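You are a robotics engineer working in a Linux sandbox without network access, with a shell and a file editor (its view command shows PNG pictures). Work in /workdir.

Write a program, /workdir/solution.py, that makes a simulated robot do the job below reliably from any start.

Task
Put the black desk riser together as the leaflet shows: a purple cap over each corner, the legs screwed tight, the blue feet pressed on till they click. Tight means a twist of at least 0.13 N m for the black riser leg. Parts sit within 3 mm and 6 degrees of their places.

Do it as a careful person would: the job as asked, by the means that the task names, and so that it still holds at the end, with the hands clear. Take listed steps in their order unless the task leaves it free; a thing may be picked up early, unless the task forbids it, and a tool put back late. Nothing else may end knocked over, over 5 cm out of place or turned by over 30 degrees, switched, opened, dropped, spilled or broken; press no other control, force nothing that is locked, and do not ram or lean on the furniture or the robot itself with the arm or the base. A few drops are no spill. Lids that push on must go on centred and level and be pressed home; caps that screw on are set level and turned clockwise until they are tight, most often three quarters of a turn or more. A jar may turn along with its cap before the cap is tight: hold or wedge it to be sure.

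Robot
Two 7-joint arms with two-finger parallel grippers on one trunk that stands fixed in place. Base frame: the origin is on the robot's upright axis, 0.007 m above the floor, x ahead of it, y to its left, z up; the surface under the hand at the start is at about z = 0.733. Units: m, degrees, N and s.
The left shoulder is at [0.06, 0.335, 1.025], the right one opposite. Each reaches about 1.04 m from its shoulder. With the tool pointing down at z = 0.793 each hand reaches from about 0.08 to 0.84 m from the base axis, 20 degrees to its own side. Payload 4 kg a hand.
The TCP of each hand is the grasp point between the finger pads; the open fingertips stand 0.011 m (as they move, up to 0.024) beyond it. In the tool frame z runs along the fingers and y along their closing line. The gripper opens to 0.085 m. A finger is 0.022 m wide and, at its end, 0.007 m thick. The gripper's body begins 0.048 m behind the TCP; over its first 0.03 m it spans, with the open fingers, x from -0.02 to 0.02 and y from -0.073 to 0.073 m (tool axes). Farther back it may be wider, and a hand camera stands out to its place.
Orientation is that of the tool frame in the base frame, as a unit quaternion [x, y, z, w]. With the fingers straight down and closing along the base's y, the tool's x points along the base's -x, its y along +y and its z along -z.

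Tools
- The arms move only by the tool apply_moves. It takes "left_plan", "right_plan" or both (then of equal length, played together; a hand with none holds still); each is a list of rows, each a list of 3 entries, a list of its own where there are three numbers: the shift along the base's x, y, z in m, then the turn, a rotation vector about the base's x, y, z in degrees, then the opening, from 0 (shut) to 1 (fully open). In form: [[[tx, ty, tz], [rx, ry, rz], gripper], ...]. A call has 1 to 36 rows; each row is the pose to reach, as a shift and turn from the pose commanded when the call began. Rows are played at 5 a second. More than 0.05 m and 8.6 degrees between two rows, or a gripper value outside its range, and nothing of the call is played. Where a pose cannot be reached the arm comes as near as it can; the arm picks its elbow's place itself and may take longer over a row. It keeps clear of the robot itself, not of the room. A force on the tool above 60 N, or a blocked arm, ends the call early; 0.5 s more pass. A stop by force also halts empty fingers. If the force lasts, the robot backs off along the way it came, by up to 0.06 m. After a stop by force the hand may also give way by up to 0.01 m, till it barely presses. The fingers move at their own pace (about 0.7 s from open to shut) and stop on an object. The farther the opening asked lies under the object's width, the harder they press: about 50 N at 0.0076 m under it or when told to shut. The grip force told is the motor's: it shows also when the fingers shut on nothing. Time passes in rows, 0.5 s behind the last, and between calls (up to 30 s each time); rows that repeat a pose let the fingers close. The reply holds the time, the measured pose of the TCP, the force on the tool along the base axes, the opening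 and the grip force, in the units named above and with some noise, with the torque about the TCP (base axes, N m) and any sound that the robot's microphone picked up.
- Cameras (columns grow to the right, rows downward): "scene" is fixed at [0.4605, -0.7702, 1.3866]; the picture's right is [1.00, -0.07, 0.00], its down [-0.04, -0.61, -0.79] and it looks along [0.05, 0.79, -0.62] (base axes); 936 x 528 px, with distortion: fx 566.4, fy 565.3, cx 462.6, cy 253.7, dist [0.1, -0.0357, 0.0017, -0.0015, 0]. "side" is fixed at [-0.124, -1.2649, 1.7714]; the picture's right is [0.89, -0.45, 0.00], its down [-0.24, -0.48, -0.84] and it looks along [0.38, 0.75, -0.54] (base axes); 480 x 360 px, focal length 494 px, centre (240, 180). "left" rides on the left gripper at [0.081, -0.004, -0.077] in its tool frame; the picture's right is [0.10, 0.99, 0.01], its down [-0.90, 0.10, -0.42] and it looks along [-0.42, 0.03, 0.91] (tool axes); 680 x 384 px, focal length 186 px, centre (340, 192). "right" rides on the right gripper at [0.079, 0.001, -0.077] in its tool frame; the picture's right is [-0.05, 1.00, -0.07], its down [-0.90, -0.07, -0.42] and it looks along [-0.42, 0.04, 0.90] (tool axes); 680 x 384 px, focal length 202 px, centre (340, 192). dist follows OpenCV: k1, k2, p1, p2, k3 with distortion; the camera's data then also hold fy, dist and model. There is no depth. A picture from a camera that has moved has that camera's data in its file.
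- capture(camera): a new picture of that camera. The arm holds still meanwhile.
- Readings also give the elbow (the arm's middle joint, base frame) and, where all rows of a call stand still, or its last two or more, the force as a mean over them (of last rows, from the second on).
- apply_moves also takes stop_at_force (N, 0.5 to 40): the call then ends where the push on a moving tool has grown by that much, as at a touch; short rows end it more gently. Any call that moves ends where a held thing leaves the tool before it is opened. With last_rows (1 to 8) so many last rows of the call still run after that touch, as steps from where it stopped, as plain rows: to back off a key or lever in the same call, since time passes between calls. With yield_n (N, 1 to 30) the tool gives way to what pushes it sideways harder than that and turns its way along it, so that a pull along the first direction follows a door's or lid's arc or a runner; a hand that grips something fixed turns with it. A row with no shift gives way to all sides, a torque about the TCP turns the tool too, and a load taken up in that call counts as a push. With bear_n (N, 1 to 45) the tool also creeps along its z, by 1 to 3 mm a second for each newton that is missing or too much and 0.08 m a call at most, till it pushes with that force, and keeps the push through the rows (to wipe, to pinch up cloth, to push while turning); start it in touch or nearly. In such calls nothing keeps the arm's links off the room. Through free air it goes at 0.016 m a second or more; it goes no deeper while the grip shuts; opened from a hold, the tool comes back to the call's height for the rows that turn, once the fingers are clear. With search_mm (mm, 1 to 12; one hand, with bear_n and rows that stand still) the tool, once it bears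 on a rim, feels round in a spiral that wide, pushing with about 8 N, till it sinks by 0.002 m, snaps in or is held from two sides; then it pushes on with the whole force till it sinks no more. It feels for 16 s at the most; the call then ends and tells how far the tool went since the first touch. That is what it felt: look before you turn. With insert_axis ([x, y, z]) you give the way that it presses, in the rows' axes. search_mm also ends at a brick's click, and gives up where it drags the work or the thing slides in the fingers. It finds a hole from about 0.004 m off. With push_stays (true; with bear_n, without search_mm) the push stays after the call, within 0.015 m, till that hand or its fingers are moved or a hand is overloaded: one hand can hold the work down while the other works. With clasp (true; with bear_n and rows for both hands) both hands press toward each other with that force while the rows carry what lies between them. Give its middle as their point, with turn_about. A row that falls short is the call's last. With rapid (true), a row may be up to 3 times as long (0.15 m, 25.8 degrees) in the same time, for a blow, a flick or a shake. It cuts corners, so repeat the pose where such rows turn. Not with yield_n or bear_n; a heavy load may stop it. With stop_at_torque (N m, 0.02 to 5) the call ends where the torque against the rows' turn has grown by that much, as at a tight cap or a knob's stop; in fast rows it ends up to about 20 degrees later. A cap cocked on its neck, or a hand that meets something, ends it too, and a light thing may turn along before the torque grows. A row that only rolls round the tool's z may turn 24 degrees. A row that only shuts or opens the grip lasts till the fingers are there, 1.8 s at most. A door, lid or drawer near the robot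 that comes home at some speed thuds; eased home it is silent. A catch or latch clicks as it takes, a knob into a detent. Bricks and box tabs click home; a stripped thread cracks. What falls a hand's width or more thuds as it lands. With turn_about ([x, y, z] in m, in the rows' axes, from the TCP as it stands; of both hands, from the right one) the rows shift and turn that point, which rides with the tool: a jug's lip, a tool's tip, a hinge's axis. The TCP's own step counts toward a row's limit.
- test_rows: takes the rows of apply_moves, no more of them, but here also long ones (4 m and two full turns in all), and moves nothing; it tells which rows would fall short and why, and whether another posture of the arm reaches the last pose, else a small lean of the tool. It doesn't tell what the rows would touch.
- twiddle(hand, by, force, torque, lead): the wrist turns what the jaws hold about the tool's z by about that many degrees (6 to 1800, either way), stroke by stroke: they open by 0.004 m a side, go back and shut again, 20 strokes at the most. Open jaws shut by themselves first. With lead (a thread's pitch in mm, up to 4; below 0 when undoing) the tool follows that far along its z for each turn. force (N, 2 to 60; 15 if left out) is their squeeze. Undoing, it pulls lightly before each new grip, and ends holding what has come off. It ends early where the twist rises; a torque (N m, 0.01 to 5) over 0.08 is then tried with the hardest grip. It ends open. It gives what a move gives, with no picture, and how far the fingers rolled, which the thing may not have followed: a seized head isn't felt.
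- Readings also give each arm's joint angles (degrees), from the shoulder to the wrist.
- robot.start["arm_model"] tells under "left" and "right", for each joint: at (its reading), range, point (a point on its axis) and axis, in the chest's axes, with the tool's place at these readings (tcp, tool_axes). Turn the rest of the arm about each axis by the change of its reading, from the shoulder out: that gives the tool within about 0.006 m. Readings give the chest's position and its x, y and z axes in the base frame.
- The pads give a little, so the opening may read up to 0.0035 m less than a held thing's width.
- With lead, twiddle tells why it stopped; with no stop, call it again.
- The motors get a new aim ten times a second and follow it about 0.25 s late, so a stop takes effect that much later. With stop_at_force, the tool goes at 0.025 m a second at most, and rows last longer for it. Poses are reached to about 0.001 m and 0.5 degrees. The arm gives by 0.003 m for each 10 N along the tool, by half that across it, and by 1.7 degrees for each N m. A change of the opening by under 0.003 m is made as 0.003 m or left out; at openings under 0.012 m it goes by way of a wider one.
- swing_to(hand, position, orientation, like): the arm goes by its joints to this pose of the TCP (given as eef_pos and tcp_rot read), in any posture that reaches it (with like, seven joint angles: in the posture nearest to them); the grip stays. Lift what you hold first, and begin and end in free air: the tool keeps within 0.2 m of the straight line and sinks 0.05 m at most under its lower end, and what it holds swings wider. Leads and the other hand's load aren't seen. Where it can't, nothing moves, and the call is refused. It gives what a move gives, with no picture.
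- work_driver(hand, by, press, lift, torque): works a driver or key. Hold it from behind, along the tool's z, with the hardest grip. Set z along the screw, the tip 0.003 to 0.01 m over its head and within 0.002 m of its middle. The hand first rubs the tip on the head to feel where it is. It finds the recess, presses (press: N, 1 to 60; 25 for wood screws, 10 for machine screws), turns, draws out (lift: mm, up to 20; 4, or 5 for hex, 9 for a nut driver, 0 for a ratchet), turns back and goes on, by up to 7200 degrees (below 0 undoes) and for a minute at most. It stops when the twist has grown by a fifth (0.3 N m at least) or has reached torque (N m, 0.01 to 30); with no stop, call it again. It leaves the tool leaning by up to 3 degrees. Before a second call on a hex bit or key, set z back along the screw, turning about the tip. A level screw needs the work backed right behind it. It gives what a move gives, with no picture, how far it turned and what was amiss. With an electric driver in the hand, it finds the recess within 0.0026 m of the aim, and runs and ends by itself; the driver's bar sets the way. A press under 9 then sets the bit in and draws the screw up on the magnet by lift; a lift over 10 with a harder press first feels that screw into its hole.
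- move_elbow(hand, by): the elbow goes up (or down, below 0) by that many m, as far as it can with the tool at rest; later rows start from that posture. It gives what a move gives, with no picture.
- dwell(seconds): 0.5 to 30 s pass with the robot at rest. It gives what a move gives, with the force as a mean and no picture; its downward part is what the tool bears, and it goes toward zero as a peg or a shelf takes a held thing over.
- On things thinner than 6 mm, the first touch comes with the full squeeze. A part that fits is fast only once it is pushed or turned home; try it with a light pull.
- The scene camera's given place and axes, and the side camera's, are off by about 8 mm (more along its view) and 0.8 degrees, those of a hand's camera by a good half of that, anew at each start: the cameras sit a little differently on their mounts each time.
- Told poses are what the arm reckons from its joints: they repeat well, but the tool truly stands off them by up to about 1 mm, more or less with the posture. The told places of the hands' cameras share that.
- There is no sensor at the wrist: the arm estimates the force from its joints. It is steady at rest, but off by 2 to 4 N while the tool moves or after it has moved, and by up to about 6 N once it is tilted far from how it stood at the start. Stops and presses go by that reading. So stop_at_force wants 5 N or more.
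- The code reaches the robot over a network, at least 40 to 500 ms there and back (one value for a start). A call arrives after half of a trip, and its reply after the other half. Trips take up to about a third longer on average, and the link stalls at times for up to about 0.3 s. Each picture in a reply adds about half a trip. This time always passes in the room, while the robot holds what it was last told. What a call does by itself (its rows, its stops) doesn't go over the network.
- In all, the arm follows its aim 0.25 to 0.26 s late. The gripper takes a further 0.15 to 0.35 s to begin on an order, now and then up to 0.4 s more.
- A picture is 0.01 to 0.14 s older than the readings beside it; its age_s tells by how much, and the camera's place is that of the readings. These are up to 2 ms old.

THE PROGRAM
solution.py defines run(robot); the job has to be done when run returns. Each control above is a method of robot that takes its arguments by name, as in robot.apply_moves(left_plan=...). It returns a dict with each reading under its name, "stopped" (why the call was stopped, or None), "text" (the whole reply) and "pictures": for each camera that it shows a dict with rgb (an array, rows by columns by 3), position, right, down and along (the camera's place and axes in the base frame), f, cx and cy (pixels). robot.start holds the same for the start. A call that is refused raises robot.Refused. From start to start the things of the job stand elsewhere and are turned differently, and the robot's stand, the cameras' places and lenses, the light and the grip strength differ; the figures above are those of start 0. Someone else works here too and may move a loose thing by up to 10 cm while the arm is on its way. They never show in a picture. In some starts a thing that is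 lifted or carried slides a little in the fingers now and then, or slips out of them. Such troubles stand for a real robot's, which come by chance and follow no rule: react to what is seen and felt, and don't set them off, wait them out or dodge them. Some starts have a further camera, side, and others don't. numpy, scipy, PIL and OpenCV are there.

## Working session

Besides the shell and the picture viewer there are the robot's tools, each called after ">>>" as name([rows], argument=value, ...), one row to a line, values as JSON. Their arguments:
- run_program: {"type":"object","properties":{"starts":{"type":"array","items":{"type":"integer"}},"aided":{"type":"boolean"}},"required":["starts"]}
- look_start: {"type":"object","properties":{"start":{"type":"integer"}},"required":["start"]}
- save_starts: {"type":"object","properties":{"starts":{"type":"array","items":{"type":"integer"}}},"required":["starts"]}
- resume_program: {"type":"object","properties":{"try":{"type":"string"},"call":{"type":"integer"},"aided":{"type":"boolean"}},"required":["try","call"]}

Start 0 reads:
t: 0.0
left_eef_pos: [0.4335, 0.154, 1.0704]
left_tcp_rot: [-0.001, 1.0, -0.001, 0.001]
left_ft_force: [-0.1, -0.1, -0.2]
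left_torque: [0.0, 0.01, -0.02]
left_width: 0.0851
left_grip_force: 0.0
left_joint angles: [1.0, 17.0, -32.9, 84.8, 9.2, 80.8, 145.8]
left_elbow: [0.179, 0.3341, 1.4281]
right_eef_pos: [0.4402, -0.1333, 1.075]
right_tcp_rot: [0.0, 1.0, 0.0, 0.0]
right_ft_force: [0.5, 0.1, 0.0]
right_torque: [-0.02, 0.08, 0.01]
right_width: 0.0851
right_grip_force: 0.1
right_joint angles: [0.4, 20.3, -39.0, 81.1, 12.7, 83.1, 140.8]
right_elbow: [0.202, -0.336, 1.4211]
chest position: [-0.0002, 0.0001, 1.0248]
chest axes: [[1.0, 0.0004, 0.0], [-0.0004, 1.0, 0.0], [0.0, 0.0, 1.0]]
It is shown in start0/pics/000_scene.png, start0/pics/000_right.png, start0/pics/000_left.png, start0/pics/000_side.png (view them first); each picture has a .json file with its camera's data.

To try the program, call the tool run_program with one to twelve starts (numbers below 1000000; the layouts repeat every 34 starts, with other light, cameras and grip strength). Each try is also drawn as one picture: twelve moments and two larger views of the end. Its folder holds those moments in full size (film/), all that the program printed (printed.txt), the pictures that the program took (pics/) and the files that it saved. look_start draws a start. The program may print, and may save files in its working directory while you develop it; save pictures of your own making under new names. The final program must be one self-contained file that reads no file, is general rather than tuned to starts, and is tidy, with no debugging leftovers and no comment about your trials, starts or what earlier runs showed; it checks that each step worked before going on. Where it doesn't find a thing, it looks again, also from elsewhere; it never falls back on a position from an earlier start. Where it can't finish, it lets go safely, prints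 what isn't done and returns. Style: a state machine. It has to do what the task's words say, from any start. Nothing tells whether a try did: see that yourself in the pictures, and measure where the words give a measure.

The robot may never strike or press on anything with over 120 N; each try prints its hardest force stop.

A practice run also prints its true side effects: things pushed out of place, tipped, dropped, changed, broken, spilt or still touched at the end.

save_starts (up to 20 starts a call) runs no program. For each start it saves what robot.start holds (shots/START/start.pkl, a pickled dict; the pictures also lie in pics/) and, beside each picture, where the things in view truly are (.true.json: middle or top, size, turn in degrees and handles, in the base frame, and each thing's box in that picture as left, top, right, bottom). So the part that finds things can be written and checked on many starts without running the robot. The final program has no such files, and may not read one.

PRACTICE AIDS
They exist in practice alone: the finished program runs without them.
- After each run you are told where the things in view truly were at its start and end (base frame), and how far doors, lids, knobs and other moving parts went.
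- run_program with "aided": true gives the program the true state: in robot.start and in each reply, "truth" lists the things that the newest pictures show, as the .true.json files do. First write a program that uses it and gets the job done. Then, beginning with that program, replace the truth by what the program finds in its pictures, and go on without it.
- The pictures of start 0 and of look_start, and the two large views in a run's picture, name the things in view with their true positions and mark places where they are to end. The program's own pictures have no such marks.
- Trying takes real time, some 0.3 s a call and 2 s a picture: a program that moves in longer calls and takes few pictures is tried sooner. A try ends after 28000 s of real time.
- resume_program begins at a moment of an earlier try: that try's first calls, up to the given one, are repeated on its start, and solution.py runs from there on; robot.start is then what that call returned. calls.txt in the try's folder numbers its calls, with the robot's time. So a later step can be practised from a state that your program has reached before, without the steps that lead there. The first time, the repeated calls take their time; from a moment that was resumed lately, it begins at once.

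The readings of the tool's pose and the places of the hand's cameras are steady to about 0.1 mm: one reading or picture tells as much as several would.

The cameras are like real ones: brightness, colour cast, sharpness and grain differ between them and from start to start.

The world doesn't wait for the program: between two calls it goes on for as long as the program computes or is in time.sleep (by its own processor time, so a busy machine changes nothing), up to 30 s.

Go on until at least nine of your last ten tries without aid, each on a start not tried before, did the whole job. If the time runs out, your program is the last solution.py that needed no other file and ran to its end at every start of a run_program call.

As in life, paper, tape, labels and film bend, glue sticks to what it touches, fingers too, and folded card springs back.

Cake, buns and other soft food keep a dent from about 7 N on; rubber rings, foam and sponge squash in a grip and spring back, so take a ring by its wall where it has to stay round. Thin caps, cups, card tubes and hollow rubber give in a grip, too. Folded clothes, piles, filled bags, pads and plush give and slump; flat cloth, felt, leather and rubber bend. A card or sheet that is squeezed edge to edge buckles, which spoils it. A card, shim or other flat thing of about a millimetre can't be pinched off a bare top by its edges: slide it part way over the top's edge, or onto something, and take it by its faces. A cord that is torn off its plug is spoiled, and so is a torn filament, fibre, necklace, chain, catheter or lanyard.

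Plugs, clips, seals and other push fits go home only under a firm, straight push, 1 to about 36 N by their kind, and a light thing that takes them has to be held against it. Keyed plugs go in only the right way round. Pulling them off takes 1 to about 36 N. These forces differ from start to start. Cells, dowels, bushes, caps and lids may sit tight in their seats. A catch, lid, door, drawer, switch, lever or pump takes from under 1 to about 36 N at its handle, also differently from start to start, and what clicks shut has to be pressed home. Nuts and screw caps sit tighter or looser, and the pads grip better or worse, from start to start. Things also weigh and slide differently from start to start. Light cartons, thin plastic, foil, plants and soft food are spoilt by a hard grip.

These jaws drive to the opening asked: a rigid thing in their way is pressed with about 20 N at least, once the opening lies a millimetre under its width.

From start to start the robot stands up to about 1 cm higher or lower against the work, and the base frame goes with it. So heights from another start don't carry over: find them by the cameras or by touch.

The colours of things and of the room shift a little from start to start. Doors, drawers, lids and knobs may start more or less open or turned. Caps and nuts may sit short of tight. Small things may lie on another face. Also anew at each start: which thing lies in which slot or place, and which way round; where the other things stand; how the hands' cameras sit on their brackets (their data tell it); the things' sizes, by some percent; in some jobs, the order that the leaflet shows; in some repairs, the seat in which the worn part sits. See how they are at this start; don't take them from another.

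```bash
cd /workdir && ls -laR . | head -50 && cat start0/pics/*.json && nproc && free -g && python3 -c "import cv2, scipy, numpy; print(cv2.__version__, scipy.__version__, numpy.__version__)"; pip list 2>/dev/null
```

```text
.:
total 16
drwxr-xr-x  4 agent agent 4096 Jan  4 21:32 .
drwxr-xr-x 22 root  root  4096 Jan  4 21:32 ..
drwxr-xr-x  2 agent agent 4096 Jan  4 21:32 pics
drwxr-xr-x  3 agent agent 4096 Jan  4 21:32 start0

./pics:
total 8
drwxr-xr-x 2 agent agent 4096 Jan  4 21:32 .
drwxr-xr-x 4 agent agent 4096 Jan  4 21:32 ..

./start0:
total 12
drwxr-xr-x 3 agent agent 4096 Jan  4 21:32 .
drwxr-xr-x 4 agent agent 4096 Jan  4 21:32 ..
drwxr-xr-x 2 agent agent 4096 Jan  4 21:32 pics

./start0/pics:
total 1708
drwxr-xr-x 2 agent agent   4096 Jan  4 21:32 .
drwxr-xr-x 3 agent agent   4096 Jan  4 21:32 ..
-rw-r--r-- 1 agent agent    199 Jan  1  1970 000_left.json
-rw-r--r-- 1 agent agent 366318 Jan  1  1970 000_left.png
-rw-r--r-- 1 agent agent    198 Jan  1  1970 000_right.json
-rw-r--r-- 1 agent agent 354986 Jan  1  1970 000_right.png
-rw-r--r-- 1 agent agent    273 Jan  1  1970 000_scene.json
-rw-r--r-- 1 agent agent 716915 Jan  1  1970 000_scene.png
-rw-r--r-- 1 agent agent    198 Jan  1  1970 000_side.json
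-rw-r--r-- 1 agent agent 278023 Jan  1  1970 000_side.png
{"position": [0.3536, 0.1503, 1.1471], "right": [-0.1017, 0.9947, -0.0156], "down": [0.9014, 0.0988, 0.4215], "along": [0.4209, 0.0288, -0.9066], "f": 185.8, "cx": 340.0, "cy": 192.0, "age_s": 0.095}{"position": [0.3614, -0.1323, 1.152], "right": [0.0439, 0.9968, 0.0661], "down": [0.9047, -0.0678, 0.4207], "along": [0.4239, 0.0413, -0.9048], "f": 202.4, "cx": 340.0, "cy": 192.0, "age_s": 0.096}{"position": [0.4605, -0.7702, 1.3866], "right": [0.9978, -0.0666, 0.0], "down": [-0.041, -0.6138, -0.7884], "along": [0.0525, 0.7867, -0.6151], "f": 566.4, "cx": 462.6, "cy": 253.7, "fy": 565.3, "dist": [0.1, -0.0357, 0.0017, -0.0015, 0], "model": "radial", "age_s": 0.07}{"position": [-0.124, -1.2649, 1.7714], "right": [0.8946, -0.4469, 0.0], "down": [-0.2408, -0.482, -0.8424], "along": [0.3765, 0.7536, -0.5388], "f": 494.5, "cx": 240.0, "cy": 180.0, "age_s": 0.097}2
               total        used        free      shared  buff/cache   available
Mem:               3           0           3           0           0           3
Swap:              0           0           0
4.12.0 1.16.1 2.3.5
```

View /workdir/start0/pics/000_scene.png

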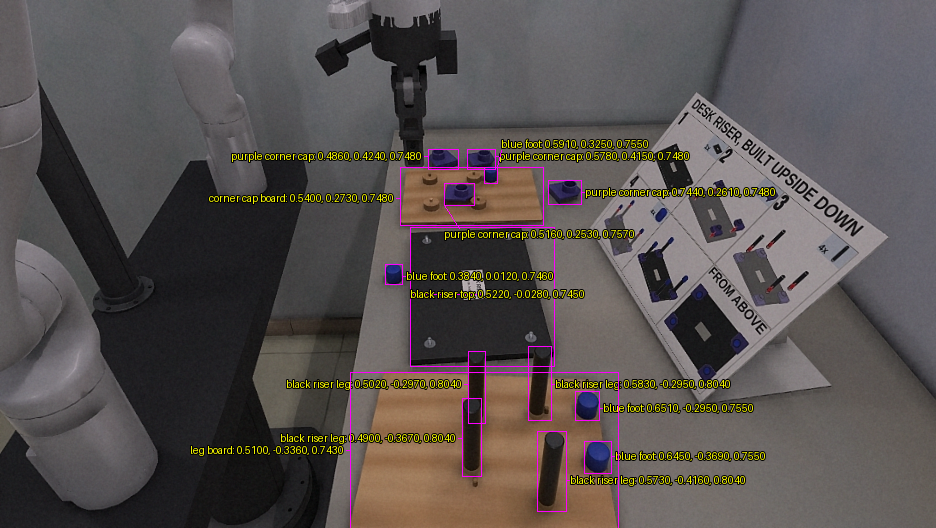

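View /workdir/start0/pics/000_right.png

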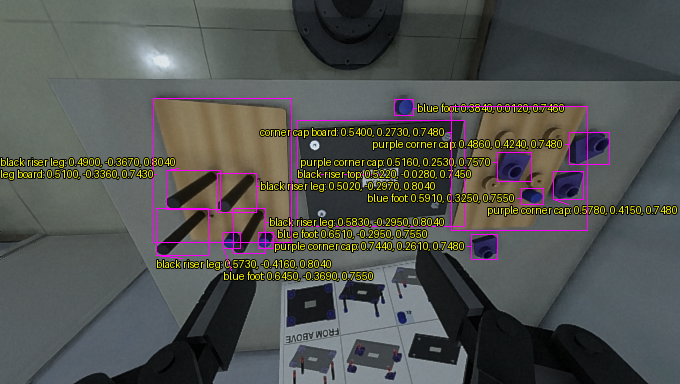

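View /workdir/start0/pics/000_left.png

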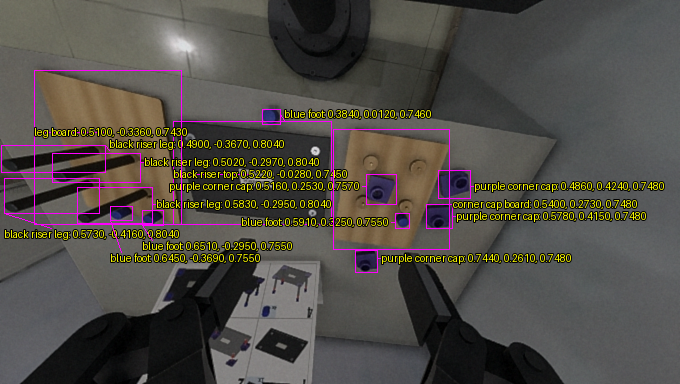

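View /workdir/start0/pics/000_side.png

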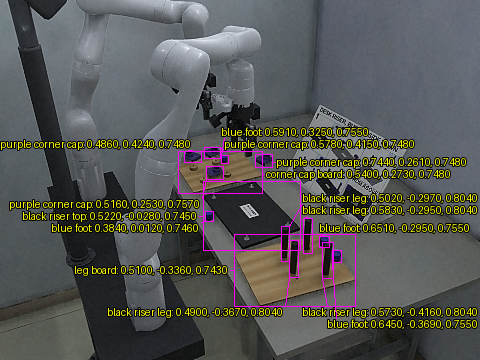

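>>> save_starts(starts=[0,1,2,3,4,5,6,7,8,9,10,11,12,13,14,15,16,17,18,19])

```text
shots/0: start.pkl, pics/000_scene.true.json, pics/000_right.true.json, pics/000_left.true.json, pics/000_side.true.json
shots/1: start.pkl, pics/000_scene.true.json, pics/000_right.true.json, pics/000_left.true.json, pics/000_side.true.json
shots/2: start.pkl, pics/000_scene.true.json, pics/000_right.true.json, pics/000_left.true.json, pics/000_side.true.json
shots/3: start.pkl, pics/000_scene.true.json, pics/000_right.true.json, pics/000_left.true.json, pics/000_side.true.json
shots/4: start.pkl, pics/000_scene.true.json, pics/000_right.true.json, pics/000_left.true.json, pics/000_side.true.json
shots/5: start.pkl, pics/000_scene.true.json, pics/000_right.true.json, pics/000_left.true.json, pics/000_side.true.json
shots/6: start.pkl, pics/000_scene.true.json, pics/000_right.true.json, pics/000_left.true.json, pics/000_side.true.json
shots/7: start.pkl, pics/000_scene.true.json, pics/000_right.true.json, pics/000_left.true.json, pics/000_side.true.json
shots/8: start.pkl, pics/000_scene.true.json, pics/000_right.true.json, pics/000_left.true.json, pics/000_side.true.json
shots/9: start.pkl, pics/000_scene.true.json, pics/000_right.true.json, pics/000_left.true.json, pics/000_side.true.json
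shots/10: start.pkl, pics/000_scene.true.json, pics/000_right.true.json, pics/000_left.true.json, pics/000_side.true.json
shots/11: start.pkl, pics/000_scene.true.json, pics/000_right.true.json, pics/000_left.true.json, pics/000_side.true.json
shots/12: start.pkl, pics/000_scene.true.json, pics/000_right.true.json, pics/000_left.true.json, pics/000_side.true.json
shots/13: start.pkl, pics/000_scene.true.json, pics/000_right.true.json, pics/000_left.true.json, pics/000_side.true.json
shots/14: start.pkl, pics/000_scene.true.json, pics/000_right.true.json, pics/000_left.true.json, pics/000_side.true.json
shots/15: start.pkl, pics/000_scene.true.json, pics/000_right.true.json, pics/000_left.true.json, pics/000_side.true.json
shots/16: start.pkl, pics/000_scene.true.json, pics/000_right.true.json, pics/000_left.true.json, pics/000_side.true.json
shots/17: start.pkl, pics/000_scene.true.json, pics/000_right.true.json, pics/000_left.true.json, pics/000_side.true.json
shots/18: start.pkl, pics/000_scene.true.json, pics/000_right.true.json, pics/000_left.true.json, pics/000_side.true.json
shots/19: start.pkl, pics/000_scene.true.json, pics/000_right.true.json, pics/000_left.true.json, pics/000_side.true.json
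```

>>> save_starts(starts=[20,21,22,23,24,25,26,27,28,29,30,31,32,33])

```text
shots/20: start.pkl, pics/000_scene.true.json, pics/000_right.true.json, pics/000_left.true.json, pics/000_side.true.json
shots/21: start.pkl, pics/000_scene.true.json, pics/000_right.true.json, pics/000_left.true.json, pics/000_side.true.json
shots/22: start.pkl, pics/000_scene.true.json, pics/000_right.true.json, pics/000_left.true.json, pics/000_side.true.json
shots/23: start.pkl, pics/000_scene.true.json, pics/000_right.true.json, pics/000_left.true.json, pics/000_side.true.json
shots/24: start.pkl, pics/000_scene.true.json, pics/000_right.true.json, pics/000_left.true.json, pics/000_side.true.json
shots/25: start.pkl, pics/000_scene.true.json, pics/000_right.true.json, pics/000_left.true.json, pics/000_side.true.json
shots/26: start.pkl, pics/000_scene.true.json, pics/000_right.true.json, pics/000_left.true.json, pics/000_side.true.json
shots/27: start.pkl, pics/000_scene.true.json, pics/000_right.true.json, pics/000_left.true.json, pics/000_side.true.json
shots/28: start.pkl, pics/000_scene.true.json, pics/000_right.true.json, pics/000_left.true.json, pics/000_side.true.json
shots/29: start.pkl, pics/000_scene.true.json, pics/000_right.true.json, pics/000_left.true.json, pics/000_side.true.json
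shots/30: start.pkl, pics/000_scene.true.json, pics/000_right.true.json, pics/000_left.true.json, pics/000_side.true.json
shots/31: start.pkl, pics/000_scene.true.json, pics/000_right.true.json, pics/000_left.true.json, pics/000_side.true.json
shots/32: start.pkl, pics/000_scene.true.json, pics/000_right.true.json, pics/000_left.true.json, pics/000_side.true.json
shots/33: start.pkl, pics/000_scene.true.json, pics/000_right.true.json, pics/000_left.true.json, pics/000_side.true.json
```

```bash
cd /workdir && ls shots/0 shots/0/pics; cat shots/0/pics/000_scene.true.json; python3 -c "
import pickle
d=pickle.load(open('shots/0/start.pkl','rb'))
for k,v in d.items():
    if k=='pictures':
        for c,p in v.items(): print(c,{a:(b if a!='rgb' else b.shape) for a,b in p.items()})
    else: print(k,repr(v))
"
```

```text
shots/0:
pics
start.pkl

shots/0/pics:
000_left.json
000_left.png
000_left.true.json
000_right.json
000_right.png
000_right.true.json
000_scene.json
000_scene.png
000_scene.true.json
000_side.json
000_side.png
000_side.true.json
{"time_s": 0.0, "things": [{"name": "black riser top", "centre": [0.522, -0.028, 0.745], "size": [0.323, 0.215, 0.025], "yaw": -90.0, "tilt": 0, "foot_top_z": [0.733, 0.757], "box": [410, 227, 554, 366]}, {"name": "purple corner cap", "centre": [0.578, 0.415, 0.748], "size": [0.058, 0.058, 0.03], "yaw": 101.0, "tilt": 0, "foot_top_z": [0.733, 0.763], "box": [467, 149, 495, 169]}, {"name": "purple corner cap", "centre": [0.744, 0.261, 0.748], "size": [0.058, 0.058, 0.03], "yaw": 105.0, "tilt": 0, "foot_top_z": [0.733, 0.763], "box": [548, 180, 581, 204]}, {"name": "purple corner cap", "centre": [0.486, 0.424, 0.748], "size": [0.058, 0.058, 0.03], "yaw": -65.0, "tilt": 0, "foot_top_z": [0.733, 0.763], "box": [428, 149, 458, 169]}, {"name":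 "purple corner cap", "centre": [0.516, 0.253, 0.757], "size": [0.058, 0.058, 0.03], "yaw": 82.0, "tilt": 0, "foot_top_z": [0.742, 0.773], "box": [444, 183, 474, 205]}, {"name": "black riser leg", "centre": [0.583, -0.295, 0.804], "size": [0.02, 0.02, 0.124], "yaw": -61.0, "tilt": 0, "foot_top_z": [0.742, 0.866], "box": [528, 346, 551, 420]}, {"name": "blue foot", "centre": [0.591, 0.325, 0.755], "size": [0.028, 0.028, 0.026], "yaw": -149.0, "tilt": 0, "foot_top_z": [0.742, 0.768], "box": [484, 167, 497, 183]}, {"name": "black riser leg", "centre": [0.573, -0.416, 0.804], "size": [0.02, 0.02, 0.124], "yaw": 123.0, "tilt": 0, "foot_top_z": [0.742, 0.866], "box": [537, 431, 566, 511]}, {"name": "blue foot", "centre": [0.384, 0.012, 0.746], "size": [0.028, 0.028, 0.026], "yaw": 126.0, "tilt": 0, "foot_top_z": [0.733, 0.759], "box": [385, 264, 402, 284]}, {"name": "black riser leg", "centre": [0.502, -0.297, 0.804], "size": [0.02, 0.02, 0.124], "yaw": 28.0, "tilt": 0, "foot_top_z": [0.742, 0.866], "box": [468, 351, 485, 423]}, {"name": "blue foot", "centre": [0.651, -0.295, 0.755], "size": [0.028, 0.028, 0.026], "yaw": -114.0, "tilt": 0, "foot_top_z": [0.742, 0.768], "box": [575, 391, 599, 420]}, {"name": "black riser leg", "centre": [0.49, -0.367, 0.804], "size": [0.02, 0.02, 0.124], "yaw": -6.0, "tilt": 0, "foot_top_z": [0.742, 0.866], "box": [462, 398, 481, 476]}, {"name": "blue foot", "centre": [0.645, -0.369, 0.755], "size": [0.028, 0.028, 0.026], "yaw": 55.0, "tilt": 0, "foot_top_z": [0.742, 0.768], "box": [584, 441, 611, 473]}, {"name": "corner cap board", "centre": [0.54, 0.273, 0.748], "size": [0.213, 0.285, 0.031], "yaw": -93.0, "tilt": 0, "foot_top_z": [0.733, 0.764], "box": [400, 167, 543, 225]}, {"name": "leg board", "centre": [0.51, -0.336, 0.743], "size": [0.226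, 0.301, 0.02], "yaw": -97.0, "tilt": 0, "foot_top_z": [0.733, 0.753], "box": [350, 372, 618, 532]}]}stopped None
text 't: 0.0\nleft_eef_pos: [0.4335, 0.154, 1.0704]\nleft_tcp_rot: [-0.001, 1.0, -0.001, 0.001]\nleft_ft_force: [-0.1, -0.1, -0.2]\nleft_torque: [0.0, 0.01, -0.02]\nleft_width: 0.0851\nleft_grip_force: 0.0\nleft_joint angles: [1.0, 17.0, -32.9, 84.8, 9.2, 80.8, 145.8]\nleft_elbow: [0.179, 0.3341, 1.4281]\nright_eef_pos: [0.4402, -0.1333, 1.075]\nright_tcp_rot: [0.0, 1.0, 0.0, 0.0]\nright_ft_force: [0.5, 0.1, 0.0]\nright_torque: [-0.02, 0.08, 0.01]\nright_width: 0.0851\nright_grip_force: 0.1\nright_joint angles: [0.4, 20.3, -39.0, 81.1, 12.7, 83.1, 140.8]\nright_elbow: [0.202, -0.336, 1.4211]\nchest position: [-0.0002, 0.0001, 1.0248]\nchest axes: [[1.0, 0.0004, 0.0], [-0.0004, 1.0, 0.0], [0.0, 0.0, 1.0]]'
t 0.0
left_eef_pos [0.4335, 0.154, 1.0704]
left_tcp_rot [-0.001, 1.0, -0.001, 0.001]
left_ft_force [-0.1, -0.1, -0.2]
left_torque [0.0, 0.01, -0.02]
left_width 0.0851
left_grip_force 0.0
left_joint angles [1.0, 17.0, -32.9, 84.8, 9.2, 80.8, 145.8]
left_elbow [0.179, 0.3341, 1.4281]
right_eef_pos [0.4402, -0.1333, 1.075]
right_tcp_rot [0.0, 1.0, 0.0, 0.0]
right_ft_force [0.5, 0.1, 0.0]
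right_torque [-0.02, 0.08, 0.01]
right_width 0.0851
right_grip_force 0.1
right_joint angles [0.4, 20.3, -39.0, 81.1, 12.7, 83.1, 140.8]
right_elbow [0.202, -0.336, 1.4211]
chest position [-0.0002, 0.0001, 1.0248]
chest axes [[1.0, 0.0004, 0.0], [-0.0004, 1.0, 0.0], [0.0, 0.0, 1.0]]
scene {'position': array([ 0.4605, -0.7702,  1.3866]), 'right': array([ 0.9978, -0.0666,  0.    ]), 'down': array([-0.041 , -0.6138, -0.7884]), 'along': array([ 0.0525,  0.7867, -0.6151]), 'f': 566.4, 'cx': 462.6, 'cy': 253.7, 'fy': 565.3, 'dist': array([ 0.1   , -0.0357,  0.0017, -0.0015,  0.    ]), 'model': 'radial', 'age_s': 0.07, 'rgb': (528, 936, 3)}
right {'position': array([ 0.3614, -0.1323,  1.152 ]), 'right': array([0.0439, 0.9968, 0.0661]), 'down': array([ 0.9047, -0.0678,  0.4207]), 'along': array([ 0.4239,  0.0413, -0.9048]), 'f': 202.4, 'cx': 340.0, 'cy': 192.0, 'age_s': 0.096, 'rgb': (384, 680, 3)}
left {'position': array([0.3536, 0.1503, 1.1471]), 'right': array([-0.1017,  0.9947, -0.0156]), 'down': array([0.9014, 0.0988, 0.4215]), 'along': array([ 0.4209,  0.0288, -0.9066]), 'f': 185.8, 'cx': 340.0, 'cy': 192.0, 'age_s': 0.095, 'rgb': (384, 680, 3)}
side {'position': array([-0.124 , -1.2649,  1.7714]), 'right': array([ 0.8946, -0.4469,  0.    ]), 'down': array([-0.2408, -0.482 , -0.8424]), 'along': array([ 0.3765,  0.7536, -0.5388]), 'f': 494.5, 'cx': 240.0, 'cy': 180.0, 'age_s': 0.097, 'rgb': (360, 480, 3)}
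arm_model {'left': {'at': [0.99, 16.97, -32.89, 84.75, 9.21, 80.83, 145.78], 'range': [[-175.0, 175.0], [-126.0, 126.0], [-175.0, 175.0], [2.0, 145.0], [-175.0, 175.0], [-117.0, 117.0], [-175.0, 175.0]], 'point': [[0.06, 0.33, -0.1284], [0.0601, 0.3354, 0.0], [0.1216, 0.3407, 0.2012], [0.1796, 0.3343, 0.4034], [0.3465, 0.2134, 0.3718], [0.433, 0.1545, 0.3552], [0.4332, 0.154, 0.1878]], 'axis': [[0.0, 0.0, -1.0], [0.0172, 0.9999, 0.0], [0.2919, -0.005, 0.9564], [0.5337, 0.8307, -0.1585], [0.8171, -0.5549, -0.1566], [0.5617, 0.8273, -0.0004], [0.002, -0.0019, -1.0]], 'slides': [False, False, False, False, False, False, False], 'tcp': [0.4335, 0.1537, 0.0457], 'tool_axes': [[-1.0, -0.0007, -0.002], [-0.0007, 1.0, -0.0019], [0.002, -0.0019, -1.0]]}, 'right': {'at': [0.41, 20.27, -38.99, 81.05, 12.69, 83.07, 140.79], 'range': [[-175.0, 175.0], [-126.0, 126.0], [-175.0, 175.0], [2.0, 145.0], [-175.0, 175.0], [-117.0, 117.0], [-175.0, 175.0]], 'point': [[0.06, -0.33, -0.1284], [0.06, -0.3354, 0.0], [0.133, -0.3412, 0.1974], [0.202, -0.3358, 0.3961], [0.3587, -0.2002, 0.3725], [0.4401, -0.1336, 0.3597], [0.44, -0.1334, 0.1923]], 'axis': [[0.0, 0.0, 1.0], [-0.0072, 1.0, 0.0], [-0.3464, -0.0025, -0.9381], [-0.5958, 0.773, 0.218], [-0.7697, -0.627, 0.1201], [-0.6316, 0.7753, -0.0001], [-0.0004, -0.0003, 1.0]], 'slides': [False, False, False, False, False, False, False], 'tcp': [0.4401, -0.1334, 0.0502], 'tool_axes': [[-1.0, 0.0006, -0.0004], [0.0006, 1.0, 0.0003], [0.0004, 0.0003, -1.0]]}}
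```

```bash
cd /workdir && cat > /tmp/a.py <<'E'
import json,pickle
for s in range(34):
    T={}
    for c in ['scene','left','right','side']:
        try: t=json.load(open(f'shots/{s}/pics/000_{c}.true.json'))
        except: continue
        for o in t['things']:
            T[(o['name'],tuple(o['centre']))]=o
    d=pickle.load(open(f'shots/{s}/start.pkl','rb'))
    print('---',s,list(d['pictures']),d['left_eef_pos'],d['right_eef_pos'],d['pictures']['scene']['position'],d['pictures']['left']['f'],d['pictures']['right']['f'])
    if s<6:
      for k,o in sorted(T.items()): print('  ',o['name'],o['centre'],o['size'],o['yaw'],o['tilt'],o['foot_top_z'], {a:b for a,b in o.items() if a not in('name','centre','size','yaw','tilt','foot_top_z','box')})
E
python3 /tmp/a.py
python3 -c "
import cv2,numpy as np
for g in range(3):
  ims=[cv2.resize(cv2.imread(f'shots/{s}/pics/000_scene.png'),(624,352),interpolation=cv2.INTER_AREA) for s in [(g*12+i)%34 for i in range(12)]]
  cv2.imwrite(f'/tmp/m{g}.png',np.vstack([np.hstack(ims[i*3:i*3+3]) for i in range(4)]))
im=cv2.imread('shots/0/pics/000_scene.png')
cv2.imwrite('/tmp/leaf.png',cv2.resize(im[80:410,580:900],None,fx=4,fy=4,interpolation=cv2.INTER_CUBIC))
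cv2.imwrite('/tmp/parts.png',cv2.resize(im[130:528,340:640],None,fx=4,fy=4,interpolation=cv2.INTER_CUBIC))
"
```

```text
--- 0 ['scene', 'right', 'left', 'side'] [0.4335, 0.154, 1.0704] [0.4402, -0.1333, 1.075] [ 0.4605 -0.7702  1.3866] 185.8 202.4
   black riser leg [0.49, -0.367, 0.804] [0.02, 0.02, 0.124] -6.0 0 [0.742, 0.866] {}
   black riser leg [0.502, -0.297, 0.804] [0.02, 0.02, 0.124] 28.0 0 [0.742, 0.866] {}
   black riser leg [0.573, -0.416, 0.804] [0.02, 0.02, 0.124] 123.0 0 [0.742, 0.866] {}
   black riser leg [0.583, -0.295, 0.804] [0.02, 0.02, 0.124] -61.0 0 [0.742, 0.866] {}
   black riser top [0.522, -0.028, 0.745] [0.323, 0.215, 0.025] -90.0 0 [0.733, 0.757] {}
   blue foot [0.384, 0.012, 0.746] [0.028, 0.028, 0.026] 126.0 0 [0.733, 0.759] {}
   blue foot [0.591, 0.325, 0.755] [0.028, 0.028, 0.026] -149.0 0 [0.742, 0.768] {}
   blue foot [0.645, -0.369, 0.755] [0.028, 0.028, 0.026] 55.0 0 [0.742, 0.768] {}
   blue foot [0.651, -0.295, 0.755] [0.028, 0.028, 0.026] -114.0 0 [0.742, 0.768] {}
   corner cap board [0.54, 0.273, 0.748] [0.213, 0.285, 0.031] -93.0 0 [0.733, 0.764] {}
   leg board [0.51, -0.336, 0.743] [0.226, 0.301, 0.02] -97.0 0 [0.733, 0.753] {}
   purple corner cap [0.486, 0.424, 0.748] [0.058, 0.058, 0.03] -65.0 0 [0.733, 0.763] {}
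   purple corner cap [0.516, 0.253, 0.757] [0.058, 0.058, 0.03] 82.0 0 [0.742, 0.773] {}
   purple corner cap [0.578, 0.415, 0.748] [0.058, 0.058, 0.03] 101.0 0 [0.733, 0.763] {}
   purple corner cap [0.744, 0.261, 0.748] [0.058, 0.058, 0.03] 105.0 0 [0.733, 0.763] {}
--- 1 ['scene', 'right', 'left', 'side'] [0.4668, 0.279, 1.0517] [0.5365, -0.086, 1.015] [0.9601 0.2929 1.6996] 222.4 201.0
   black riser leg [0.461, -0.126, 0.811] [0.018, 0.018, 0.112] -119.0 0 [0.755, 0.867] {}
   black riser leg [0.489, -0.232, 0.811] [0.018, 0.018, 0.112] -34.0 0 [0.755, 0.867] {}
   black riser leg [0.531, -0.117, 0.811] [0.018, 0.018, 0.112] 98.0 0 [0.755, 0.867] {}
   black riser leg [0.559, -0.206, 0.811] [0.018, 0.018, 0.112] -13.0 0 [0.755, 0.867] {}
   black riser top [0.516, 0.134, 0.757] [0.292, 0.194, 0.022] -87.0 0 [0.746, 0.768] {}
   blue foot [0.305, 0.249, 0.758] [0.025, 0.025, 0.023] -37.0 0 [0.746, 0.769] {}
   blue foot [0.533, -0.312, 0.758] [0.025, 0.025, 0.023] -84.0 0 [0.746, 0.769] {}
   blue foot [0.676, 0.434, 0.758] [0.025, 0.025, 0.023] 19.0 0 [0.746, 0.769] {}
   blue foot [0.698, -0.28, 0.758] [0.025, 0.025, 0.023] -63.0 0 [0.746, 0.769] {}
   corner cap board [0.458, 0.447, 0.76] [0.224, 0.303, 0.028] -86.0 0 [0.746, 0.774] {}
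   leg board [0.499, -0.177, 0.755] [0.204, 0.272, 0.018] -72.0 0 [0.746, 0.764] {}
   purple corner cap [0.274, 0.434, 0.754] [0.052, 0.052, 0.027] 80.0 12 [0.736, 0.773] {}
   purple corner cap [0.332, 0.177, 0.76] [0.052, 0.052, 0.027] -168.0 0 [0.746, 0.773] {}
   purple corner cap [0.333, 0.507, 0.769] [0.052, 0.052, 0.027] 103.0 2 [0.755, 0.784] {}
   purple corner cap [0.536, 0.512, 0.768] [0.052, 0.052, 0.027] 57.0 0 [0.755, 0.782] {}
   riser leaflet [0.794, 0.172, 0.879] [0.42, 0.193, 0.265] -87.0 0 [0.746, 1.011] {}
--- 2 ['scene', 'right', 'left', 'side'] [0.4398, 0.1335, 1.0463] [0.428, -0.1681, 1.0641] [ 0.0301 -1.312   1.8456] 212.7 191.9
   black riser leg [0.562, -0.352, 0.816] [0.02, 0.02, 0.12] 40.0 0 [0.756, 0.876] {}
   black riser leg [0.59, -0.246, 0.816] [0.02, 0.02, 0.12] 146.0 0 [0.756, 0.876] {}
   black riser leg [0.636, -0.401, 0.816] [0.02, 0.02, 0.12] 18.0 0 [0.756, 0.876] {}
   black riser leg [0.666, -0.298, 0.816] [0.02, 0.02, 0.12] 157.0 0 [0.756, 0.876] {}
   black riser top [0.619, -0.001, 0.759] [0.314, 0.209, 0.024] -93.0 0 [0.746, 0.771] {}
   blue foot [0.459, 0.36, 0.759] [0.027, 0.027, 0.025] -30.0 0 [0.747, 0.772] {}
   blue foot [0.462, -0.436, 0.759] [0.027, 0.027, 0.025] 62.0 0 [0.747, 0.772] {}
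   blue foot [0.464, -0.115, 0.759] [0.027, 0.027, 0.025] 65.0 0 [0.747, 0.772] {}
   blue foot [0.702, 0.363, 0.768] [0.027, 0.027, 0.025] 38.0 0 [0.756, 0.781] {}
   corner cap board [0.617, 0.278, 0.761] [0.211, 0.276, 0.03] -93.0 0 [0.746, 0.776] {}
   leg board [0.583, -0.319, 0.756] [0.22, 0.293, 0.019] -102.0 0 [0.746, 0.766] {}
   purple corner cap [0.461, 0.064, 0.761] [0.056, 0.056, 0.029] -82.0 0 [0.746, 0.776] {}
   purple corner cap [0.587, 0.426, 0.761] [0.056, 0.056, 0.029] -162.0 0 [0.746, 0.776] {}
   purple corner cap [0.672, 0.267, 0.77] [0.056, 0.056, 0.029] -58.0 0 [0.756, 0.785] {}
   purple corner cap [0.772, 0.227, 0.766] [0.056, 0.056, 0.029] 172.0 13 [0.744, 0.787] {}
--- 3 ['scene', 'right', 'left', 'side'] [0.452, 0.0845, 1.037] [0.4925, -0.3678, 1.0645] [ 0.9441 -0.3103  1.6735] 210.3 223.7
   black riser leg [0.424, -0.323, 0.814] [0.019, 0.019, 0.116] -125.0 0 [0.756, 0.872] {}
   black riser leg [0.446, -0.386, 0.814] [0.019, 0.019, 0.116] 0.0 0 [0.756, 0.872] {}
   black riser leg [0.505, -0.298, 0.814] [0.019, 0.019, 0.116] -91.0 0 [0.756, 0.872] {}
   black riser leg [0.524, -0.381, 0.814] [0.019, 0.019, 0.116] 95.0 0 [0.756, 0.872] {}
   black riser top [0.52, -0.062, 0.759] [0.302, 0.201, 0.023] -102.0 0 [0.747, 0.77] {}
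   blue foot [0.391, 0.106, 0.759] [0.026, 0.026, 0.024] -8.0 0 [0.747, 0.771] {}
   blue foot [0.551, -0.359, 0.768] [0.026, 0.026, 0.024] -41.0 0 [0.756, 0.78] {}
   blue foot [0.555, -0.459, 0.768] [0.026, 0.026, 0.024] 109.0 0 [0.756, 0.78] {}
   blue foot [0.791, 0.208, 0.759] [0.026, 0.026, 0.024] 146.0 0 [0.747, 0.771] {}
   corner cap board [0.547, 0.294, 0.762] [0.202, 0.301, 0.029] -98.0 0 [0.747, 0.776] {}
   leg board [0.455, -0.356, 0.757] [0.211, 0.282, 0.019] -90.0 0 [0.747, 0.766] {}
   purple corner cap [0.398, 0.238, 0.766] [0.054, 0.054, 0.028] 178.0 10 [0.747, 0.784] {}
   purple corner cap [0.408, 0.36, 0.766] [0.054, 0.054, 0.028] 28.0 14 [0.744, 0.787] {}
   purple corner cap [0.618, 0.233, 0.77] [0.054, 0.054, 0.028] -54.0 0 [0.756, 0.784] {}
   purple corner cap [0.721, 0.351, 0.766] [0.054, 0.054, 0.028] 56.0 10 [0.747, 0.784] {}
   riser leaflet [0.772, -0.125, 0.88] [0.42, 0.193, 0.265] -99.0 0 [0.747, 1.013] {}
--- 4 ['scene', 'right', 'left', 'side'] [0.5256, 0.3412, 0.994] [0.447, -0.1071, 1.0687] [ 0.4339 -0.6478  1.4197] 187.4 225.5
   black riser leg [0.547, -0.157, 0.793] [0.018, 0.018, 0.107] -6.0 0 [0.74, 0.846] {}
   black riser leg [0.57, -0.252, 0.793] [0.018, 0.018, 0.107] -105.0 0 [0.74, 0.846] {}
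   black riser leg [0.602, -0.183, 0.793] [0.018, 0.018, 0.107] -31.0 0 [0.74, 0.846] {}
   black riser leg [0.653, -0.25, 0.793] [0.018, 0.018, 0.107] -130.0 0 [0.74, 0.846] {}
   black riser top [0.543, 0.079, 0.742] [0.278, 0.186, 0.021] -90.0 0 [0.731, 0.753] {}
   blue foot [0.37, 0.512, 0.742] [0.024, 0.024, 0.022] 105.0 0 [0.731, 0.754] {}
   blue foot [0.467, -0.262, 0.751] [0.024, 0.024, 0.022] -67.0 0 [0.74, 0.762] {}
   blue foot [0.53, -0.319, 0.751] [0.024, 0.024, 0.022] -70.0 0 [0.74, 0.762] {}
   blue foot [0.708, 0.371, 0.742] [0.024, 0.024, 0.022] 138.0 0 [0.731, 0.754] {}
   corner cap board [0.465, 0.356, 0.746] [0.202, 0.28, 0.029] -72.0 0 [0.731, 0.76] {}
   leg board [0.566, -0.224, 0.74] [0.195, 0.26, 0.017] -79.0 0 [0.731, 0.748] {}
   purple corner cap [0.332, 0.214, 0.744] [0.05, 0.05, 0.026] -11.0 22 [0.718, 0.769] {}
   purple corner cap [0.49, 0.518, 0.744] [0.05, 0.05, 0.026] -64.0 0 [0.731, 0.757] {}
   purple corner cap [0.533, 0.377, 0.753] [0.05, 0.05, 0.026] -129.0 0 [0.74, 0.766] {}
   purple corner cap [0.594, 0.319, 0.753] [0.05, 0.05, 0.026] 95.0 0 [0.74, 0.766] {}
   riser leaflet [0.835, 0.096, 0.864] [0.42, 0.193, 0.265] -66.0 0 [0.731, 0.997] {}
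--- 5 ['scene', 'right', 'left', 'side'] [0.3746, 0.0334, 1.0335] [0.5138, -0.421, 1.0269] [ 0.8012 -0.8682  1.4134] 197.8 216.3
   black riser leg [0.428, -0.509, 0.803] [0.019, 0.019, 0.114] 50.0 0 [0.746, 0.86] {}
   black riser leg [0.499, -0.387, 0.803] [0.019, 0.019, 0.114] -146.0 0 [0.746, 0.86] {}
   black riser leg [0.505, -0.552, 0.803] [0.019, 0.019, 0.114] -42.0 0 [0.746, 0.86] {}
   black riser leg [0.586, -0.433, 0.803] [0.019, 0.019, 0.114] 97.0 0 [0.746, 0.86] {}
   black riser top [0.565, -0.172, 0.749] [0.297, 0.198, 0.023] -113.0 0 [0.737, 0.76] {}
   blue foot [0.379, -0.282, 0.749] [0.025, 0.025, 0.024] -119.0 0 [0.737, 0.761] {}
   blue foot [0.613, -0.555, 0.749] [0.025, 0.025, 0.024] 127.0 0 [0.737, 0.761] {}
   blue foot [0.626, 0.219, 0.758] [0.025, 0.025, 0.024] 91.0 0 [0.746, 0.77] {}
   blue foot [0.813, 0.113, 0.749] [0.025, 0.025, 0.024] 152.0 0 [0.737, 0.761] {}
   corner cap board [0.637, 0.151, 0.751] [0.215, 0.273, 0.028] -96.0 0 [0.737, 0.765] {}
   leg board [0.479, -0.46, 0.746] [0.208, 0.277, 0.018] -120.0 0 [0.737, 0.755] {}
   purple corner cap [0.421, -0.013, 0.751] [0.053, 0.053, 0.028] -52.0 0 [0.737, 0.765] {}
   purple corner cap [0.512, 0.141, 0.755] [0.053, 0.053, 0.028] 51.0 12 [0.735, 0.775] {}
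   purple corner cap [0.766, 0.053, 0.755] [0.053, 0.053, 0.028] 174.0 10 [0.737, 0.773] {}
   purple corner cap [0.778, 0.261, 0.751] [0.053, 0.053, 0.028] -162.0 24 [0.723, 0.779] {}
   riser leaflet [0.868, -0.238, 0.87] [0.42, 0.193, 0.265] -106.0 0 [0.737, 1.003] {}
--- 6 ['scene', 'right', 'left', 'side'] [0.5441, 0.406, 0.9882] [0.4692, -0.5707, 1.0396] [ 0.4711 -0.7648  1.6096] 196.5 207.0
--- 7 ['scene', 'right', 'left', 'side'] [0.5413, 0.3166, 1.0026] [0.4381, -0.1408, 1.0765] [ 0.5392 -0.5652  1.5958] 184.2 203.5
--- 8 ['scene', 'right', 'left', 'side'] [0.5025, 0.2083, 1.0314] [0.4489, -0.3067, 1.0384] [0.0214 0.2479 1.6262] 212.8 228.2
--- 9 ['scene', 'right', 'left', 'side'] [0.4886, 0.238, 1.0629] [0.535, -0.3039, 0.9788] [ 0.7857 -1.0807  1.5288] 216.4 194.5
--- 10 ['scene', 'right', 'left', 'side'] [0.4776, 0.26, 1.0082] [0.4506, -0.0919, 1.0689] [ 0.3424 -0.6532  1.4002] 196.2 182.8
--- 11 ['scene', 'right', 'left', 'side'] [0.5147, 0.1733, 1.0417] [0.5311, -0.3333, 0.9863] [ 0.8985 -0.6971  1.9725] 225.1 191.4
--- 12 ['scene', 'right', 'left', 'side'] [0.4371, 0.3234, 1.0699] [0.454, -0.0733, 1.0561] [ 0.5592 -0.9748  1.5195] 213.9 187.0
--- 13 ['scene', 'right', 'left', 'side'] [0.4928, 0.2297, 1.0511] [0.3119, -0.5704, 1.0536] [ 0.2557 -0.7045  1.6572] 214.8 191.9
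--- 14 ['scene', 'right', 'left', 'side'] [0.5069, 0.1967, 1.0186] [0.4983, -0.2189, 1.0258] [0.9638 0.4209 1.6369] 186.0 217.0
--- 15 ['scene', 'right', 'left', 'side'] [0.542, 0.0371, 1.0764] [0.4791, -0.4046, 1.0453] [ 0.0978 -0.6826  1.4775] 197.0 199.1
--- 16 ['scene', 'right', 'left', 'side'] [0.5077, 0.4272, 1.0378] [0.3762, 0.0132, 1.0229] [ 0.2692 -0.6118  1.3824] 197.4 229.2
--- 17 ['scene', 'right', 'left', 'side'] [0.4521, 0.086, 1.0314] [0.4949, -0.224, 1.0353] [ 0.8693 -0.987   1.7342] 222.2 187.4
--- 18 ['scene', 'right', 'left', 'side'] [0.4817, 0.251, 0.9928] [0.5142, -0.1771, 1.0218] [ 0.8506 -0.4698  1.6418] 195.8 195.6
--- 19 ['scene', 'right', 'left', 'side'] [0.4783, 0.4694, 1.0471] [0.5103, -0.4802, 1.0059] [ 1.1837 -0.381   1.6719] 185.2 200.2
--- 20 ['scene', 'right', 'left', 'side'] [0.4437, 0.1217, 1.0592] [0.4789, -0.2582, 1.0627] [ 0.8457 -0.7496  1.4046] 194.4 196.9
--- 21 ['scene', 'right', 'left', 'side'] [0.4938, 0.2262, 1.0229] [0.44, -0.1344, 1.0663] [ 0.3896 -0.6657  1.4748] 205.2 185.0
--- 22 ['scene', 'right', 'left', 'side'] [0.5074, 0.3686, 0.9911] [0.3741, -0.0386, 1.0194] [ 0.358  -0.5523  1.4638] 216.8 191.6
--- 23 ['scene', 'right', 'left', 'side'] [0.4818, 0.2527, 0.9916] [0.4505, -0.0926, 1.0396] [ 0.6297 -0.9994  1.6293] 226.5 191.7
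--- 24 ['scene', 'right', 'left', 'side'] [0.4898, 0.2371, 1.0432] [0.4921, -0.2309, 1.0383] [ 0.3708 -0.7602  1.4372] 187.7 182.1
--- 25 ['scene', 'right', 'left', 'side'] [0.497, 0.382, 0.9847] [0.454, -0.0751, 1.0447] [ 0.2162 -0.6687  1.4202] 209.1 200.1
--- 26 ['scene', 'right', 'left', 'side'] [0.4883, 0.2396, 1.0331] [0.527, -0.1308, 0.9849] [ 0.8303 -0.6043  1.5089] 186.4 195.5
--- 27 ['scene', 'right', 'left', 'side'] [0.4177, 0.3481, 1.0784] [0.3739, -0.0423, 1.0496] [ 0.1551 -0.826   1.6678] 221.7 226.0
--- 28 ['scene', 'right', 'left', 'side'] [0.5477, 0.3271, 1.006] [0.4478, -0.6019, 1.0546] [ 1.1512 -0.6917  1.5588] 185.2 207.0
--- 29 ['scene', 'right', 'left', 'side'] [0.4917, 0.2322, 1.065] [0.5055, -0.1988, 1.0416] [ 1.1122 -0.504   1.4988] 228.4 218.4
--- 30 ['scene', 'right', 'left', 'side'] [0.5063, 0.1977, 1.0094] [0.4932, -0.2288, 1.0495] [ 0.9073 -0.6164  1.4045] 215.6 195.3
--- 31 ['scene', 'right', 'left', 'side'] [0.4381, 0.4032, 1.0699] [0.4531, -0.0784, 1.0534] [ 0.6506 -0.683   1.357 ] 200.9 206.0
--- 32 ['scene', 'right', 'left', 'side'] [0.4434, 0.1197, 1.0685] [0.5286, -0.3378, 1.0132] [ 0.9034 -0.8307  1.3831] 200.2 224.3
--- 33 ['scene', 'right', 'left', 'side'] [0.5146, 0.5492, 0.9912] [0.3766, 0.0081, 1.0313] [ 0.5225 -0.4429  1.5995] 218.2 192.5
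```

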